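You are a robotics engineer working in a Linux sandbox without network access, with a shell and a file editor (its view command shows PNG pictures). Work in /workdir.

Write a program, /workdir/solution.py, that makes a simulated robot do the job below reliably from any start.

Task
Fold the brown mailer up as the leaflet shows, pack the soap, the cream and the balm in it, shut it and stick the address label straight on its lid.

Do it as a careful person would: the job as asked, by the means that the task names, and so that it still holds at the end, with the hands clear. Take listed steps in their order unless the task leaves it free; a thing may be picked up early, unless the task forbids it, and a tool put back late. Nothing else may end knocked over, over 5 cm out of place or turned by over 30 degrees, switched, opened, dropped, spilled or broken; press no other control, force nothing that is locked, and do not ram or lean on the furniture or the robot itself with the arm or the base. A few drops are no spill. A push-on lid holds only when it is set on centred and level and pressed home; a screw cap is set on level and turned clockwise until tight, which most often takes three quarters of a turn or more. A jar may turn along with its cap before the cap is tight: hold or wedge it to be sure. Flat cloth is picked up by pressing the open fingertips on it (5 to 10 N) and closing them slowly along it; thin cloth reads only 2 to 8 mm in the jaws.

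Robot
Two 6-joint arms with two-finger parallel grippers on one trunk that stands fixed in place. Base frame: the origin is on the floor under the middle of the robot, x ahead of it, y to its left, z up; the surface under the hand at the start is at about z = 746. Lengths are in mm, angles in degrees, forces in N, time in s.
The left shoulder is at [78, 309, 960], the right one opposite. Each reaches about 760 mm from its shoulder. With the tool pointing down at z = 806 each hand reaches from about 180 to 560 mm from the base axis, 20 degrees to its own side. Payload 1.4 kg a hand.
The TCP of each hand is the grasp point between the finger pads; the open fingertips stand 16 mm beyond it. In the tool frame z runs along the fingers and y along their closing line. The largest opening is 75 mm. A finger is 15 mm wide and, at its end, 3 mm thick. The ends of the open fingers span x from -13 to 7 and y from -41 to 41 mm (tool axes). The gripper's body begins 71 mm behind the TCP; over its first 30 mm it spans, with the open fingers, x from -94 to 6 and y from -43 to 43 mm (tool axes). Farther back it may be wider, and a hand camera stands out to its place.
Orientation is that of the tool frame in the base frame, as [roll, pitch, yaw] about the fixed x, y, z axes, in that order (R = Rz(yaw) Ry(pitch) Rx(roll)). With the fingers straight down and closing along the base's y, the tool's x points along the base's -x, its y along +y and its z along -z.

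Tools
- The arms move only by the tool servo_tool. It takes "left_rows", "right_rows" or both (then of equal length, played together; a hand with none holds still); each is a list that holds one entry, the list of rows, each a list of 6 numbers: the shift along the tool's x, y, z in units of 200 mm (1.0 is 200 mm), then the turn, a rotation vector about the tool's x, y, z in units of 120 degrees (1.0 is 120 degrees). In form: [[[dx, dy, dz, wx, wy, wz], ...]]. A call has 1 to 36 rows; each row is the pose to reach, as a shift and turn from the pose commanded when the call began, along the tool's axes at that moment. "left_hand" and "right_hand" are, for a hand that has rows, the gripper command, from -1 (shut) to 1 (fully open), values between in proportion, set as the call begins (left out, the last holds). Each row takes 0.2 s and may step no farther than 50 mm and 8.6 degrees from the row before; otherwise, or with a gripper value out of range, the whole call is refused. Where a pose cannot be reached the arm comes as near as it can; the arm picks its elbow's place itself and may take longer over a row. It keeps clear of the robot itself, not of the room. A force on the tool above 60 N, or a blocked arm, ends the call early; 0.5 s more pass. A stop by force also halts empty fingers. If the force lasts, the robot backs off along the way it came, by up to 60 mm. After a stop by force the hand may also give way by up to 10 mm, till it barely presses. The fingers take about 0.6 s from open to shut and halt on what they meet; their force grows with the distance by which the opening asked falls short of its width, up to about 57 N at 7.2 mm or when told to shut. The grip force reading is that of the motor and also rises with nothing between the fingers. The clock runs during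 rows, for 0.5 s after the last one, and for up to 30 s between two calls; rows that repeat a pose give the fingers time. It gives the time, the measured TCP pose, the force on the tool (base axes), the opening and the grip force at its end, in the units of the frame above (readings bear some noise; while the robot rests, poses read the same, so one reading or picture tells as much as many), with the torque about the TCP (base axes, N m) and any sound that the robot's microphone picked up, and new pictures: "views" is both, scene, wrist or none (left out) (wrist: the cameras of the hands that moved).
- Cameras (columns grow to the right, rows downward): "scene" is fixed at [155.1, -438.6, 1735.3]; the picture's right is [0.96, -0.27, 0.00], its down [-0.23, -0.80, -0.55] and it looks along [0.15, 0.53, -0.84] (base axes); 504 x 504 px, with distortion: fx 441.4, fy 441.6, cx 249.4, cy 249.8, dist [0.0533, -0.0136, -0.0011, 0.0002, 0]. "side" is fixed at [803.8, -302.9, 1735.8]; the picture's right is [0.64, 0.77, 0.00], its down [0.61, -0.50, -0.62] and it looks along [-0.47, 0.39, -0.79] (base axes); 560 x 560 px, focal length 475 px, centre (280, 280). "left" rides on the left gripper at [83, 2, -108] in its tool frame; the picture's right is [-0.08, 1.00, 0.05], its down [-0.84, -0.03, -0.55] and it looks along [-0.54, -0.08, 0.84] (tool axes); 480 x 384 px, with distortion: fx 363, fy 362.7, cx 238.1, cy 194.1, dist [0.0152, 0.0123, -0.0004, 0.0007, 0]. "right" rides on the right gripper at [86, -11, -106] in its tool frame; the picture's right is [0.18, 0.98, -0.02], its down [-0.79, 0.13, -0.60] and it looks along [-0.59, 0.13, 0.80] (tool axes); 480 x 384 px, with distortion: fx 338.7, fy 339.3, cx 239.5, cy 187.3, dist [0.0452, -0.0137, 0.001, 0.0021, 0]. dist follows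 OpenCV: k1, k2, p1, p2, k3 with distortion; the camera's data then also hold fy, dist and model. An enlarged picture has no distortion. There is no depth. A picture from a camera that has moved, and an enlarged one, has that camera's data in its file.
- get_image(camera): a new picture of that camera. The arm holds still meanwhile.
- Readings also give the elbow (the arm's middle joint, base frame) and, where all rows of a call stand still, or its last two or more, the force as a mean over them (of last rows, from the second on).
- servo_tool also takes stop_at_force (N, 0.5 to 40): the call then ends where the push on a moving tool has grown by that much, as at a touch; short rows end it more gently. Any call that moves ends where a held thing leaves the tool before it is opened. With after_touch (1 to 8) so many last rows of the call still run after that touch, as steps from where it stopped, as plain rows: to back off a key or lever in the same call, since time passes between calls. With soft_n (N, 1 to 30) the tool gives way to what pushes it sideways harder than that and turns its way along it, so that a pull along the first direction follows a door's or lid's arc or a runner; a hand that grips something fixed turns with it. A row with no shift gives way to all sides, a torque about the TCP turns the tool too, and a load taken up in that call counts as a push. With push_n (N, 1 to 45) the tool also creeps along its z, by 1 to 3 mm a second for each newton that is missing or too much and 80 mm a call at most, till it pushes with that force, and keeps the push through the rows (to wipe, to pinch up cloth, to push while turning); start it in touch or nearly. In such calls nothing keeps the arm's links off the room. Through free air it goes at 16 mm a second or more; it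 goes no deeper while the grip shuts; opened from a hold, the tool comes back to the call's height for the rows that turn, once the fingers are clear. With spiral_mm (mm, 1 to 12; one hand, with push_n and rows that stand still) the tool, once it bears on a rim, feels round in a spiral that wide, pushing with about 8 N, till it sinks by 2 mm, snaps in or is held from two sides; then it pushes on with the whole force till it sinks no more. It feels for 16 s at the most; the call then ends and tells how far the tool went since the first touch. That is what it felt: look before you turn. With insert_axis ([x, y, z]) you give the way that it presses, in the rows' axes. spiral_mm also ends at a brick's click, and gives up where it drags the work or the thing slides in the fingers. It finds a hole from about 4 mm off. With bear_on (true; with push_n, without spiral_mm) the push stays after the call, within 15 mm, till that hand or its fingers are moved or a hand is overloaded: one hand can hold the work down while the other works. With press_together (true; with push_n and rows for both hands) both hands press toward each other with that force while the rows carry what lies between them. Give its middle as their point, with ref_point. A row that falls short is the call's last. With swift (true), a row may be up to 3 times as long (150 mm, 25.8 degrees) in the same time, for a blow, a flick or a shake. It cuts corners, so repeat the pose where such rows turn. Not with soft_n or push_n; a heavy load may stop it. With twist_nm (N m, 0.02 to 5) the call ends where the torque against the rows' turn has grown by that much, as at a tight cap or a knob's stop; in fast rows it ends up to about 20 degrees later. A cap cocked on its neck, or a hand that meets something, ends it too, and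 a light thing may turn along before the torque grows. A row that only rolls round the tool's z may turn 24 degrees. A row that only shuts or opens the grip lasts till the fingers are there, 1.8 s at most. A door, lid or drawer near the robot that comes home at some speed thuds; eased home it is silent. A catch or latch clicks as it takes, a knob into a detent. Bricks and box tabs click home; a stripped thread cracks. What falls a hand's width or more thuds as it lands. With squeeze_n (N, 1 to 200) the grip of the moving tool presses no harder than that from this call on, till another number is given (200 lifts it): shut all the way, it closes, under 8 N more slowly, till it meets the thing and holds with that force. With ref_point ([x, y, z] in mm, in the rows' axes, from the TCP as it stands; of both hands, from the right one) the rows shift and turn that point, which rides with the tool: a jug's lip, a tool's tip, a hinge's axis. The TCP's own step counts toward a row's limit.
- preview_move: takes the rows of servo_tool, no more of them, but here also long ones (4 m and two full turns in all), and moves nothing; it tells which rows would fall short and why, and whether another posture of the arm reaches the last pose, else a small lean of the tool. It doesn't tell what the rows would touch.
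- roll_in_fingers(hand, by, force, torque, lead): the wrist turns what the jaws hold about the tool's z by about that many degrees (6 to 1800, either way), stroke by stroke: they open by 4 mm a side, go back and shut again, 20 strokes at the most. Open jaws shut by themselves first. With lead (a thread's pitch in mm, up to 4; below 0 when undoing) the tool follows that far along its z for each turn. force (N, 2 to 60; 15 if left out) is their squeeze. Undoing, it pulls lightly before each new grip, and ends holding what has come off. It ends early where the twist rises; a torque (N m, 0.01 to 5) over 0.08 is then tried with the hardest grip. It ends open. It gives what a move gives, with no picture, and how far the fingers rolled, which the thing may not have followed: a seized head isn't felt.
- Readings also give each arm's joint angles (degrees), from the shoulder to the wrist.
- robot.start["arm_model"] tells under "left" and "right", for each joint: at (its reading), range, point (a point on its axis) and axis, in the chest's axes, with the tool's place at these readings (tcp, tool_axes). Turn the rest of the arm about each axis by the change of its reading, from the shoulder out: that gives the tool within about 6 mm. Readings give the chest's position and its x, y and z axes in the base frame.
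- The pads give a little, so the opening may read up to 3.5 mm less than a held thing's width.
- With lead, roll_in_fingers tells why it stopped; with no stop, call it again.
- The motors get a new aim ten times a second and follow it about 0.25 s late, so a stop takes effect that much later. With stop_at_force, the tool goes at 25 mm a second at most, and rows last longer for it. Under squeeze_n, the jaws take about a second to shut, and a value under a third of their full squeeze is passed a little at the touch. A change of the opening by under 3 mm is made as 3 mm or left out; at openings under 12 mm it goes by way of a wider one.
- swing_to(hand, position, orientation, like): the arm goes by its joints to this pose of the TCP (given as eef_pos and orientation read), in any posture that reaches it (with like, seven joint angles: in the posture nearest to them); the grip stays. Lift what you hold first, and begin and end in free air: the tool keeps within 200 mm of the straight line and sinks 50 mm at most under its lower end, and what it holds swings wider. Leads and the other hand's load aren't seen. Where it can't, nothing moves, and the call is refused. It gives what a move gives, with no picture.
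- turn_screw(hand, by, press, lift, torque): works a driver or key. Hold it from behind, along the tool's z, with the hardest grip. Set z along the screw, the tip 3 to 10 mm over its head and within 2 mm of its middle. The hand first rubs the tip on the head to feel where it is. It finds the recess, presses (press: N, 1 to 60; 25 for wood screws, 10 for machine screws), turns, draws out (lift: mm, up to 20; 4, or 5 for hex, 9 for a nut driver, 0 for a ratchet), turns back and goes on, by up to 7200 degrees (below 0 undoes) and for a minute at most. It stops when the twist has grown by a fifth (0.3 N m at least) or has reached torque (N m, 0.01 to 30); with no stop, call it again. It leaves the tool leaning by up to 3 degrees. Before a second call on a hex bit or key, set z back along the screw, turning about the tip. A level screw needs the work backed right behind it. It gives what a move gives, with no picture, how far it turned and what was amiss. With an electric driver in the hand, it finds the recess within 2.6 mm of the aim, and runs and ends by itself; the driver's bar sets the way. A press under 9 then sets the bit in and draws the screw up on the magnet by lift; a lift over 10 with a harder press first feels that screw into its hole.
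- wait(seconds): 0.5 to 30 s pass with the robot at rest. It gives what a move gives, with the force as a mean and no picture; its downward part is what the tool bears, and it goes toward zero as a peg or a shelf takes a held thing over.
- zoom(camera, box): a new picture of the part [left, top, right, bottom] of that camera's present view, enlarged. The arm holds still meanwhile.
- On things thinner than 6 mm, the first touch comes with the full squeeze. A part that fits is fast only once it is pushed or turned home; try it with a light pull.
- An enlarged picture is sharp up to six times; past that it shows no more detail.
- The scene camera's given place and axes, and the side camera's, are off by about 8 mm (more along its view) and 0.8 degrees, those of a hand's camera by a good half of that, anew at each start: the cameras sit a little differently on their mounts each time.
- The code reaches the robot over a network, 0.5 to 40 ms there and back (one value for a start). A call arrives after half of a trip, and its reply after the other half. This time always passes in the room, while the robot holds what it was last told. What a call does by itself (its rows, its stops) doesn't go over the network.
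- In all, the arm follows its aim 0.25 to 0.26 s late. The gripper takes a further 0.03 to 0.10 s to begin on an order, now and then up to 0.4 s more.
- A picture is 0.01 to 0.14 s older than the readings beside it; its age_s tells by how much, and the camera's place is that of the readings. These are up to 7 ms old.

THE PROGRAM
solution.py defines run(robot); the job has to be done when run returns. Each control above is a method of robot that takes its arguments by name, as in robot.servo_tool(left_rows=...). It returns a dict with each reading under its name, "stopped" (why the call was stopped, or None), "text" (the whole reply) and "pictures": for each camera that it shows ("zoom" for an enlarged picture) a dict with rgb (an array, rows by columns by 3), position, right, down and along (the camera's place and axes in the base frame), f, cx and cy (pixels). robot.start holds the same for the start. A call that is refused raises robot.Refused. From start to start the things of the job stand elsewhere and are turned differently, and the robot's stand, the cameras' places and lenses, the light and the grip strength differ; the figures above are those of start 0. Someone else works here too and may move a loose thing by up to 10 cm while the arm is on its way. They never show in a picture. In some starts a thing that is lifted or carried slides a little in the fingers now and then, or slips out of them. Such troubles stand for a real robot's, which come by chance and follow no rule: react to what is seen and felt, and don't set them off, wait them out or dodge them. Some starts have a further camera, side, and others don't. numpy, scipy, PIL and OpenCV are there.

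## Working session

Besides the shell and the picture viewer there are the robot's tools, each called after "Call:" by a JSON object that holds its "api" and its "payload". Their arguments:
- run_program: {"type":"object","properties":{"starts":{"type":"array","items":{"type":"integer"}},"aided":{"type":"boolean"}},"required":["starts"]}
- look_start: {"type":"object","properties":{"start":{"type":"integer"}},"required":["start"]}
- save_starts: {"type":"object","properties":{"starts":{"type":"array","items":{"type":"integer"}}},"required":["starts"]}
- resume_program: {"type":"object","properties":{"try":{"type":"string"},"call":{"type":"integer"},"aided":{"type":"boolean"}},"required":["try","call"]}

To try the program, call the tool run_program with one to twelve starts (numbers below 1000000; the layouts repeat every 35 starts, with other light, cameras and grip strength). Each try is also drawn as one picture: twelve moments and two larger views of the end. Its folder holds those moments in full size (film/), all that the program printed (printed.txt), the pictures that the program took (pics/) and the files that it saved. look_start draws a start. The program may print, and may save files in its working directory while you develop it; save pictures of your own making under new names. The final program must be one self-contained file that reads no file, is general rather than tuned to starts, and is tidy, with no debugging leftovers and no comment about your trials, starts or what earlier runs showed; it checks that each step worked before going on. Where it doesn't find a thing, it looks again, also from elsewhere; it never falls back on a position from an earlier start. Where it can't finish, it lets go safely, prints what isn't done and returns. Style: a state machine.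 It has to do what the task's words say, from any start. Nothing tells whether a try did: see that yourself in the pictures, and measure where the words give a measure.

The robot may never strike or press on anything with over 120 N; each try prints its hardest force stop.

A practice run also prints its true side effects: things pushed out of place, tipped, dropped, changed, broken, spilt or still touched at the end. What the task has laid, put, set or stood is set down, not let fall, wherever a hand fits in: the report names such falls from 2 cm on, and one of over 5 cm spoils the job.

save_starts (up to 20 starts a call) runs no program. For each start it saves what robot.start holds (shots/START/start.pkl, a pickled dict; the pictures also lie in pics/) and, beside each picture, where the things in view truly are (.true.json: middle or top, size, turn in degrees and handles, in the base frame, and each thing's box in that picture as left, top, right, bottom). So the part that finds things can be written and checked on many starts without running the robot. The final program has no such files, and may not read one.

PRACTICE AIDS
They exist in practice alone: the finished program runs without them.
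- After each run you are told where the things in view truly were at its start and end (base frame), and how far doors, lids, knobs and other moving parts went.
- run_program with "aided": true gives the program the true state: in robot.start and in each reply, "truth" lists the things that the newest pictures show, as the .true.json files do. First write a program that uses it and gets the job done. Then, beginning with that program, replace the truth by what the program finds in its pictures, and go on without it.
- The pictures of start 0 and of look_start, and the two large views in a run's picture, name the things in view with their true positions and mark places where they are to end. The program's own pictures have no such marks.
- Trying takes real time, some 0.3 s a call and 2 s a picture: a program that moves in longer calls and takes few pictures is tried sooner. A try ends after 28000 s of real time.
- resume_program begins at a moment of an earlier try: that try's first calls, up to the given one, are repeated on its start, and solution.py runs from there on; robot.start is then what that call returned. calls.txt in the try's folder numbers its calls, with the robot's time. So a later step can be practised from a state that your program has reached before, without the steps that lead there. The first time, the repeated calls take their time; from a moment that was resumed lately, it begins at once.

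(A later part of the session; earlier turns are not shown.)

```bash
cd /workdir && ls src exp tools && wc -l src/*.py
```

```text
exp:
calib.py
e1.py
e10.py
e11.py
e12.py
e13.py
e14.py
e15.py
e16.py
e17.py
e18.py
e19.py
e2.py
e20.py
e3.py
e3b.py
e4.py
e5.py
e5b.py
e6.py
e7.py
e8.py
e9.py
k_lid_pinch_tuck.txt

src:
a_kin.py
b_card.py
c_rig.py
d_plan.py
e_survey.py
f_moves.py
h_walls.py
i_sides.py
j_pack.py
k_lid.py
m_label.py
z_dev.py

tools:
bm
build.py
ctx.py
dev.py
film.py
last
layouts.py
mock.py
n
nn
rect0.py
ser.py
sheet.py
show.py
t1.py
t10.py
t11.py
t2.py
t3.py
t4.py
t5.py
t6.py
t7.py
t8.py
t9.py
   156 src/a_kin.py
   312 src/b_card.py
   327 src/c_rig.py
   140 src/d_plan.py
   158 src/e_survey.py
   205 src/f_moves.py
   175 src/h_walls.py
   144 src/i_sides.py
    55 src/j_pack.py
   164 src/k_lid.py
   100 src/m_label.py
   131 src/z_dev.py
  2067 total
```

```bash
cd /workdir && cat src/a_kin.py src/b_card.py
```

```text
import math
import re
from collections import namedtuple

import cv2
import numpy as np
from scipy import ndimage
from scipy.optimize import least_squares
from scipy.spatial.transform import Rotation

HANDS = ("left", "right")
JOINTS = [0, 1, 3, 4, 5, 6]
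EX, EY, EZ = np.eye(3)
DOWN = np.diag([-1.0, 1.0, -1.0])


# ---------------------------------------------------------------- geometry

def vec(*a):
    return np.array(a, float)


def unit(v):
    return v / np.linalg.norm(v, axis=-1, keepdims=True)


def rot(axis, deg):
    x, y, z = axis
    k = np.array([[0, -z, y], [z, 0, -x], [-y, x, 0]], float)
    a = math.radians(deg)
    return np.eye(3) + math.sin(a) * k + (1 - math.cos(a)) * (k @ k)


def rotvec(w):
    n = math.sqrt(w[0] ** 2 + w[1] ** 2 + w[2] ** 2)
    return rot(np.asarray(w) / n, n) if n > 1e-12 else np.eye(3)


def logrot(r):
    return Rotation.from_matrix(r).as_rotvec(degrees=True)


def frame(r=None, p=None):
    t = np.eye(4)
    if r is not None:
        t[:3, :3] = r
    if p is not None:
        t[:3, 3] = p
    return t


def inv(t):
    return frame(t[:3, :3].T, -t[:3, :3].T @ t[:3, 3])


def apply(t, pts):
    return np.asarray(pts, float) @ t[:3, :3].T + t[:3, 3]


def hinge(point, axis, deg):
    r = rot(axis, deg)
    return frame(r, point - r @ point)


def wrap(deg, period=360.0):
    return (deg + period / 2) % period - period / 2


def blend(a, b, s):
    w = logrot(a[:3, :3].T @ b[:3, :3])
    return frame(a[:3, :3] @ rotvec(w * s), a[:3, 3] + s * (b[:3, 3] - a[:3, 3]))


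def gap(a, b):
    """Shift (mm) and turn (degrees), in base axes, that lead from pose a to pose b."""
    return np.r_[b[:3, 3] - a[:3, 3], logrot(b[:3, :3] @ a[:3, :3].T)]


def nudge(t, d):
    return frame(rotvec(d[3:]) @ t[:3, :3], t[:3, 3] + d[:3])


class Chain:
    """Forward and inverse kinematics of one arm, from the model that the robot gives."""

    def __init__(self, start, hand):
        m = start["arm_model"][hand]
        chest = frame(np.array(start["chest axes"], float).T, start["chest position"])
        self.at = np.array(m["at"], float)[JOINTS]
        self.low, self.high = np.array(m["range"], float)[JOINTS].T
        self.points = apply(chest, np.array(m["point"], float)[JOINTS])
        self.axes = unit(np.array(m["axis"], float)[JOINTS] @ chest[:3, :3].T)
        tool = chest @ frame(np.array(m["tool_axes"], float).T, m["tcp"])
        self.tool = frame(Rotation.from_matrix(tool[:3, :3]).as_matrix(), tool[:3, 3])

    def links(self, q):
        """The tool's pose, and a point and the direction of each joint's axis; leading axes of q broadcast."""
        a = np.radians(q - self.at)[..., None, None]
        k = np.swapaxes(np.cross(self.axes[:, None], np.eye(3)), 1, 2)
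        t = np.tile(np.eye(4), a.shape)
        t[..., :3, :3] += np.sin(a) * k + (1 - np.cos(a)) * (k @ k)
        t[..., :3, 3:] = self.points[..., None] - t[..., :3, :3] @ self.points[..., None]
        for i in range(1, 6):
            t[..., i, :, :] = t[..., i - 1, :, :] @ t[..., i, :, :]
        points = t[..., :3, :3] @ self.points[..., None] + t[..., :3, 3:]
        return t[..., 5, :, :] @ self.tool, points[..., 0], (t[..., :3, :3] @ self.axes[..., None])[..., 0]

    def jacobian(self, q):
        t, points, axes = self.links(q)
        return t, np.vstack([np.cross(axes, t[:3, 3] - points).T * math.pi / 180, axes.T])

    def solve(self, target, q):
        """Joint angles nearest to the pose, and by how much (mm plus degrees) they miss it."""
        q = np.array(q, float)
        weight = vec(1, 1, 1, 3, 3, 3)
        for _ in range(60):
            t, jac = self.jacobian(q)
            err = gap(t, target)
            if np.abs(err).max() < 0.01:
                break
            jac = jac * weight[:, None]
            step = np.linalg.solve(jac.T @ jac + 0.02 * np.eye(6), jac.T @ (err * weight))
            q = np.clip(q + step * min(1.0, 20 / np.abs(step).max()), self.low, self.high)
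        return q, float(np.linalg.norm(err))

    def posture(self, poses):
        """Closed-form joint angles for many tool poses, with the places of elbow, forearm end and wrist."""
        base, shoulder, elbow, fore, pivot, _ = self.points
        upper, lower = np.linalg.norm(elbow - shoulder), np.linalg.norm(fore - elbow)
        centre = pivot + self.axes[4] * ((fore - pivot) @ self.axes[4])
        bend = math.degrees(math.acos((elbow - shoulder) @ (fore - elbow) / upper / lower)) - self.at[2]
        x, z = poses[..., :3, 0], poses[..., :3, 2]
        wrist = poses[..., :3, :3] @ apply(inv(self.tool), centre) + poses[..., :3, 3]
        out = unit((wrist - base) * vec(1, 1, 0))
        side = np.cross(EZ, out)
        lean = (z * side).sum(-1)
        link = unit(z - lean[..., None] * side)
        end = wrist - np.linalg.norm(centre - fore) * link
        root = base + out * np.hypot(*(shoulder - base)[:2]) + EZ * (shoulder - base)[2]
        far = np.linalg.norm(end - root, axis=-1)
        lift = (np.arctan2(((end - root) * out).sum(-1), (end - root)[..., 2])
                - np.arccos(np.clip((upper ** 2 + far ** 2 - lower ** 2) / (2 * upper * far), -1, 1)))
        fold = np.degrees(np.arccos(np.clip((far ** 2 - upper ** 2 - lower ** 2) / (2 * upper * lower), -1, 1)))
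        fold = np.where(fold > 8, fold - bend, -90)
        pitch = np.degrees(np.arctan2((link * out).sum(-1), link[..., 2]))
        rest = np.cross(side, link)
        roll = np.arctan2((x * np.cross(z, rest)).sum(-1), (x * rest).sum(-1))
        mirror = self.axes[0, 2]
        q = np.stack([mirror * np.degrees(np.arctan2(out[..., 1], out[..., 0])), np.degrees(lift), fold,
                      wrap(pitch - np.degrees(lift) - fold), 90 - mirror * np.degrees(np.arcsin(lean)),
                      mirror * np.degrees(roll)], -1)
        knee = root + upper * (np.sin(lift)[..., None] * out + np.cos(lift)[..., None] * EZ)
        return q, np.stack([root, knee, end, wrist, wrist - 62 * rest], -2)

    def margin(self, q):
        return np.minimum(q - self.low, self.high - q).min(-1)
from a_kin import *  # DEV


# ---------------------------------------------------------------- the mailer's shape
# Mailer frame: origin on the table under the middle of the bottom, x toward the lid,
# y to the left, z up. Lengths are those of the die cut.

THICK = 3.0
MID = THICK / 2
DEPTH, WIDTH, HEIGHT = 56.5, 98.3, 63.0
LID_AT, TUCK_AT, TUCK_END = 119.4, 227.8, 284.4
EAR_AT, EAR_END = 95.0, 147.5
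TOP_AT, INNER_AT, INNER_END = 161.4, 168.1, 229.5
WING_AT, WING_END = 86.7, 141.1
SIGN = {"left": 1, "right": -1}


class Panel:
    """A stiff part of the blank. Its rim lists (x, y, cut): cut marks the edge to the next corner."""

    def __init__(self, parent, point, axis, rim, holes=()):
        self.parent, self.point, self.axis = parent, vec(*point, MID), np.array(axis, float)
        self.outline = np.array([c[:2] for c in rim], float)
        places, normals = [], []
        for loop, way in [(rim, 1)] + [(hole, -1) for hole in holes]:
            xy = np.array([c[:2] for c in loop], float)
            nxt = np.roll(xy, -1, 0)
            way *= np.sign((xy[:, 0] * nxt[:, 1] - xy[:, 1] * nxt[:, 0]).sum())
            for a, b, corner in zip(xy, nxt, loop):
                length = np.linalg.norm(b - a)
                count = max(1, int((length - 3) / 4))
                if corner[2] and length > 4:
                    for s in (np.arange(count) - (count - 1) / 2) * 4 / length + 0.5:
                        places.append([*(a + s * (b - a)), MID])
                        normals.append(way * vec(b[1] - a[1], a[0] - b[0], 0) / length)
        self.places, self.normals = np.reshape(places, (-1, 3)), np.reshape(normals, (-1, 3))
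        self.corner = self.outline.min(0) - 2
        cover = np.ones((np.ptp(self.outline, axis=0)[::-1] + 5).astype(int), np.uint8)
        cv2.fillPoly(cover, [np.round((self.outline - self.corner) * 8).astype(np.int32)], 0, shift=3)
        self.beside = ndimage.distance_transform_edt(cover) - ndimage.distance_transform_edt(1 - cover)

    def outside(self, xy):
        """How far points in the panel's plane lie beyond its rim; negative within."""
        within = np.clip(xy - self.corner, 0, np.array(self.beside.shape[::-1]) - 1)
        i = np.round(within).astype(int)
        return self.beside[i[..., 1], i[..., 0]] + np.linalg.norm(xy - self.corner - within, axis=-1)

    def covers(self, xy):
        return self.outside(xy) < 0


def die_cut():
    def both(half):
        back = [(x, -y, half[i - 1][2] if i else 0) for i, (x, y, _) in enumerate(half)]
        return half + back[::-1]

    slots = [[(a * 17.7, b * 89.6, 1), (a * 41.3, b * 89.6, 1), (a * 41.3, b * 94.1, 1), (a * 17.7, b * 94.1, 1)]
             for a in (1, -1) for b in (1, -1)]
    panels = {
        "bottom": Panel(None, (-DEPTH, 0), -EY, both([(-DEPTH, WIDTH, 0), (DEPTH, WIDTH, 0)]), slots),
        "front": Panel("bottom", (-DEPTH, 0), EY, both(
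            [(-DEPTH, 95.7, 0), (-119.1, 95.7, 1), (-119.1, 11, 1), (-113.6, 9.5, 1), (-109.6, 5.5, 1),
             (-108.1, 0.1, 1)])),
        "back": Panel("bottom", (DEPTH, 0), -EY, both([(DEPTH, 95.7, 0), (LID_AT, 95.7, 0)])),
        "lid": Panel("back", (LID_AT, 0), -EY, both(
            [(LID_AT, 87.7, 0), (220.7, 87.7, 1), (228.4, 87.7, 1), (228.4, 82.7, 0)])),
        "tuck": Panel("lid", (TUCK_AT, 0), -EY, both(
            [(TUCK_AT, 82.7, 1), (264.4, 82.7, 1), (272.1, 81.2, 1), (278.5, 76.8, 1), (282.9, 70.4, 1),
             (TUCK_END, 62.7, 1)])),
    }
    ear = [(59.4, EAR_AT, 1), (59.4, 144, 1), (62.6, EAR_END, 1), (101.3, EAR_END, 1), (115.1, 122.8, 1),
           (116.9, EAR_AT, 0)]
    for side, s in SIGN.items():
        for name, parent, at, rim in (
            ("outer", "bottom", WIDTH, [(-56.5, WIDTH, 1), (-57.7, 104, 1), (-57.7, 162.2, 0), (57.7, 162.2, 1),
                                        (57.7, 104, 1), (56.5, WIDTH, 0)]),
            ("top", side + " outer", TOP_AT, [(-53.7, TOP_AT, 1), (-53.6, INNER_AT, 0), (53.6, INNER_AT, 1),
                                              (53.7, TOP_AT, 0)]),
            ("inner", side + " top", INNER_AT, [
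                (-53.6, INNER_AT, 1), (-50.7, INNER_END, 1), (-40.5, INNER_END, 0), (-38.5, 232.5, 0),
                (-20.5, 232.5, 0), (-18.5, INNER_END, 1), (18.5, INNER_END, 0), (20.5, 232.5, 0), (38.5, 232.5, 0),
                (40.5, INNER_END, 1), (50.7, INNER_END, 1), (53.6, INNER_AT, 0)]),
            ("front ear", "front", EAR_AT, [(-x, y, cut) for x, y, cut in ear]),
            ("back ear", "back", EAR_AT, ear),
            ("wing", "lid", WING_AT, [(121.4, WING_AT, 1), (123.9, 98, 1), (130.6, 110, 1), (141.2, 122.2, 1),
                                      (153.7, 132.2, 1), (167.9, WING_END, 1), (202.9, WING_END, 1),
                                      (221.2, WING_AT, 0)]),
        ):
            panels[f"{side} {name}"] = Panel(parent, (0, s * at), s * EX, [(x, s * y, cut) for x, y, cut in rim])
    return panels


PANELS = die_cut()


def folded(angles):
    """Pose of each panel in the mailer frame. The bottom's own angle tips it about its front crease."""
    poses = {}
    for name, p in PANELS.items():
        poses[name] = poses.get(p.parent, np.eye(4)) @ hinge(p.point, p.axis, angles.get(name, 0.0))
    return poses


def cut_edges(angles):
    """Points along all cut edges with their outward normals and their panels' normals."""
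    poses = folded(angles)
    places = np.vstack([apply(poses[n], p.places) for n, p in PANELS.items()])
    normals = np.vstack([p.normals @ poses[n][:3, :3].T for n, p in PANELS.items()])
    faces = np.vstack([np.tile(poses[n][:3, 2], (len(p.places), 1)) for n, p in PANELS.items()])
    return places, normals, faces


EDGE_OWNER = np.concatenate([[n] * len(p.places) for n, p in PANELS.items()])


def in_sight(angles, places, owners, eye):
    """Which points no other panel hides from the eye."""
    seen = np.ones(len(places), bool)
    for name, t in folded(angles).items():
        back = inv(t)
        a, b = apply(back, places), apply(back, eye)
        s = (MID - a[:, 2]) / (b[2] - a[:, 2] + 1e-9)
        cross = a + s[:, None] * (b - a)
        seen &= ~((s > 0) & (s < 1) & (np.abs(a[:, 2] - MID) > MID + 0.2) & (owners != name)
                  & PANELS[name].covers(cross[:, :2]))
    return seen


# ---------------------------------------------------------------- pictures

class View:
    """A picture with its camera."""

    def __init__(self, picture):
        self.rgb = np.asarray(picture["rgb"], np.uint8)
        axes = np.c_[picture["right"], picture["down"], picture["along"]]
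        self.pose = frame(Rotation.from_matrix(axes).as_matrix(), picture["position"])
        self.f = vec(picture["f"], picture.get("fy", picture["f"]))
        self.centre = vec(picture["cx"], picture["cy"]) - 0.5
        self.dist = np.array(picture.get("dist", np.zeros(5)), float)
        log = np.log(self.rgb.astype(np.float32) + 6)
        self.layers = np.dstack([np.log(self.rgb.astype(np.float32) @ np.float32([0.3, 0.59, 0.11]) + 6),
                                 log[..., 0] - log[..., 1], log[..., 1] - log[..., 2]])
        self.free = np.ones(self.rgb.shape[:2], np.float32)

    def distort(self, xy):
        k1, k2, p1, p2, k3 = self.dist
        x, y = xy[..., 0], xy[..., 1]
        r2 = np.minimum(x * x + y * y, 1.5)
        s = 1 + r2 * (k1 + r2 * (k2 + r2 * k3))
        return np.stack([x * s + 2 * p1 * x * y + p2 * (r2 + 2 * x * x),
                         y * s + p1 * (r2 + 2 * y * y) + 2 * p2 * x * y], -1)

    def project(self, pts, pose):
        c = apply(inv(pose), pts)
        xy = np.clip(c[..., :2] / np.maximum(c[..., 2:], 1e-3), -4, 4)
        return self.distort(xy) * self.f + self.centre

    def rays(self, px, pose):
        seen = (np.asarray(px, float) - self.centre) / self.f
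        xy = seen.copy()
        for _ in range(5):
            xy += seen - self.distort(xy)
        return np.concatenate([xy, np.ones_like(xy[..., :1])], -1) @ pose[:3, :3].T

    def on_plane(self, px, pose, z):
        d = self.rays(px, pose)
        return pose[:3, 3] + d * (z - pose[2, 3]) / d[..., 2:]


def sample(image, px):
    """The image's values at these pixels; zero outside."""
    flat = np.ascontiguousarray(px, np.float32).reshape(-1, px.shape[-2], 2)
    out = cv2.remap(image, flat, None, cv2.INTER_LINEAR, borderMode=cv2.BORDER_CONSTANT)
    return out.reshape(px.shape[:-1] + image.shape[2:])


def plan_grid(low, high, step, z):
    x, y = np.meshgrid(np.arange(low[0], high[0], step), np.arange(low[1], high[1], step))
    return np.dstack([x, y, np.full_like(x, z)])


def placed(x, y, yaw, z=0.0):
    return frame(rot(EZ, yaw), (x, y, z))


def search_blank(view, pose, reach, yaws, step):
    """Best place of the flat blank on the plane z = 0, within reach of the origin, and its score."""
    half = np.ceil((300 + np.asarray(reach)) / step) * step
    px = view.project(plan_grid(-half, half + 1, step, THICK), pose)
    coarse = max(0.5, 0.4 * step * view.f[0] / np.linalg.norm(pose[:3, 3]))
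    valid = cv2.erode((sample(view.free, px) > 0.99).astype(np.float32), np.ones((5, 5)))
    red = cv2.GaussianBlur(sample(cv2.GaussianBlur(view.layers[..., 1], (0, 0), coarse), px), (0, 0), 1.0)
    slope = np.dstack(np.gradient(red)[::-1])
    slope *= (valid / (np.linalg.norm(slope, axis=2) + 0.02))[..., None]
    dark = cv2.morphologyEx(view.layers[..., 0], cv2.MORPH_BLACKHAT, np.ones((7, 7)))
    dark = sample(cv2.GaussianBlur(np.clip(dark - 0.1, 0, 0.4), (0, 0), coarse), px) * valid
    dark = cv2.GaussianBlur(dark, (0, 0), 1.0) - cv2.GaussianBlur(dark, (0, 0), 4.0)
    field = np.dstack([slope, 5 * dark]).astype(np.float32)
    places, normals, _ = cut_edges({})
    size = int(np.ceil(300 / step))
    best = (-1.0, None)
    for yaw in yaws:
        r = rot(EZ, yaw)
        p, n = places @ r.T, normals @ r.T
        facing = (n * unit(pose[:3, 3] - p)).sum(1) > 0.1
        stencil = np.zeros((2 * size + 1, 2 * size + 1, 3), np.float32)
        i = np.round(p[:, :2] / step).astype(int) + size
        np.add.at(stencil, (i[:, 1], i[:, 0]), np.c_[-n[:, :2], facing])
        _, score, _, at = cv2.minMaxLoc(cv2.matchTemplate(field, stencil, cv2.TM_CCORR))
        if score > best[0]:
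            best = (score, placed(*((np.array(at) + size) * step - half), yaw))
    return best[1], best[0]


def profiles(view, px, across, reach):
    """The picture's layers along short lines through px, and whether each line is unobstructed."""
    offsets = np.arange(-reach, reach + 0.1, 0.5)
    line = px[:, None] + offsets[None, :, None] * across[:, None]
    along = across[:, None, ::-1] * vec(1, -1)
    values = sum(sample(view.layers, line + k * along) for k in (-1.5, 0, 1.5)) / 3
    return offsets, values, sample(view.free, line) > 0.99


def peaks(offsets, score, spread):
    """Sub-pixel place and height of the best peak in each row, nearer ones preferred."""
    top = (score >= np.roll(score, 1, 1)) & (score > np.roll(score, -1, 1))
    i = np.argmax(np.where(top, np.minimum(score, 2.5) * np.exp(-0.5 * (offsets / spread) ** 2), 0), 1)
    i = np.clip(i, 1, len(offsets) - 2)
    a, b, c = (score[np.arange(len(i)), i + k] for k in (-1, 0, 1))
    shift = np.clip(0.5 * (a - c) / np.minimum(a - 2 * b + c, -1e-9), -1, 1)
    return offsets[i] + 0.5 * shift, np.where(top[np.arange(len(i)), i] & (np.minimum(a, c) > 0), b, 0)


def match_edges(view, pose, angles, spread, only=None):
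    """Look for the mailer's cut edges near where they should show.

    Returns the edge points used, how far off their panel's middle plane each is taken,
    the search directions, the found pixels and a weight for each.
    """
    places, normals, faces = cut_edges(angles)
    sight = unit(pose[:3, 3] - places)
    side = np.sign((faces * sight).sum(1))
    px = view.project(places, pose)
    along = view.project(places + np.cross(faces, normals), pose) - px
    across = unit(along[:, ::-1] * vec(1, -1) + 1e-9)
    across *= np.sign(((view.project(places + normals, pose) - px) * across).sum(1))[:, None]
    width = np.abs(((view.project(places + THICK * faces, pose) - px) * across).sum(1))
    dark = ((normals * sight).sum(1) > 0) & (width > 0.5)
    lift = np.where(dark, 0, side * MID)
    px = view.project(places + lift[:, None] * faces, pose)
    use = (sample(view.free, px) > 0.99) & in_sight(angles, places, EDGE_OWNER, pose[:3, 3])
    use &= ~crowded(angles, places + 2.6 * normals)
    if only is not None:
        use &= np.isin(EDGE_OWNER, only)
    index = np.flatnonzero(use)
    if not len(index):
        return index, lift[index], across[index], px[index], lift[index]
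    px, across, width, dark = px[index], across[index], width[index], dark[index]
    margin = 0.5 * width.max() + 3
    offsets, values, free = profiles(view, px, across, np.ceil(2.5 * spread + margin))
    light = ndimage.gaussian_filter1d(values[..., 0], 1.2, axis=1)
    rise = np.gradient(light, axis=1)
    rows, cols = np.arange(len(px))[:, None], np.arange(len(offsets))[None]
    k = np.maximum(np.round(width), 2).astype(int)[:, None]
    before, after = -rise[rows, np.maximum(cols - k, 0)], rise[rows, np.minimum(cols + k, cols.max())]
    ridge = np.where(np.minimum(before, after) > 0, np.sqrt(np.abs(before * after)), 0) / 0.04
    step = -ndimage.gaussian_filter1d(values[..., 1], 2.5, axis=1, order=1) / 0.009
    score = np.where(dark[:, None], ridge, step) * ndimage.minimum_filter1d(free, 13, axis=1)
    score[:, np.abs(offsets) > 2.5 * spread + 0.6] = 0
    offset, height = peaks(offsets, score, spread)
    weight = np.clip(height - 0.4, 0, 1) * np.where(dark, 1.0, 0.5)
    return index, lift[index], across, px + offset[:, None] * across, weight


def crowded(angles, points):
    """Which points lie within some panel: an edge so close to another is no clear feature."""
    hit = np.zeros(len(points), bool)
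    for name, t in folded(angles).items():
        p = apply(inv(t), points)
        hit |= (np.abs(p[:, 2] - MID) < MID) & PANELS[name].covers(p[:, :2]) & (EDGE_OWNER != name)
    return hit


def refine(x, sigma, measure, spreads):
    """Robust Gauss-Newton fit. measure(x, spread) gives a residual function and weights."""
    x0, x = np.array(x, float), np.array(x, float)
    prior = 1 / np.asarray(sigma, float) ** 2
    for spread in spreads:
        residual, weight = measure(x, spread)
        r = residual(x)
        jac = np.stack([(residual(x + d) - r) / 0.02 for d in 0.02 * np.eye(len(x))], 1)
        step = np.zeros(len(x))
        for _ in range(6):
            w = weight / (1 + ((r + jac @ step) / (0.4 * spread)) ** 2) / (0.5 * spread) ** 2
            info = jac.T @ (jac * w[:, None])
            step = -np.linalg.solve(info + np.diag(prior), jac.T @ (w * r) + prior * (x - x0))
        x += step
    return x, info, residual(x), weight


def fit_camera(view, pose, angles, sigma, spreads, only=None):
    """The camera's pose in the mailer frame, with its information matrix and the edges' agreement."""
    def measure(x, spread):
        index, lift, across, found, weight = match_edges(view, nudge(pose, x), angles, spread, only)
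        places, _, faces = cut_edges(angles)
        pts = places[index] + lift[:, None] * faces[index]
        return (lambda y: ((view.project(pts, nudge(pose, y)) - found) * across).sum(1)), weight

    x, info, r, weight = refine(np.zeros(6), sigma, measure, spreads)
    good = int(((np.abs(r) < 1.2) & (weight > 0.1)).sum())
    return nudge(pose, x), info, good, good / max(len(r), 1)
```

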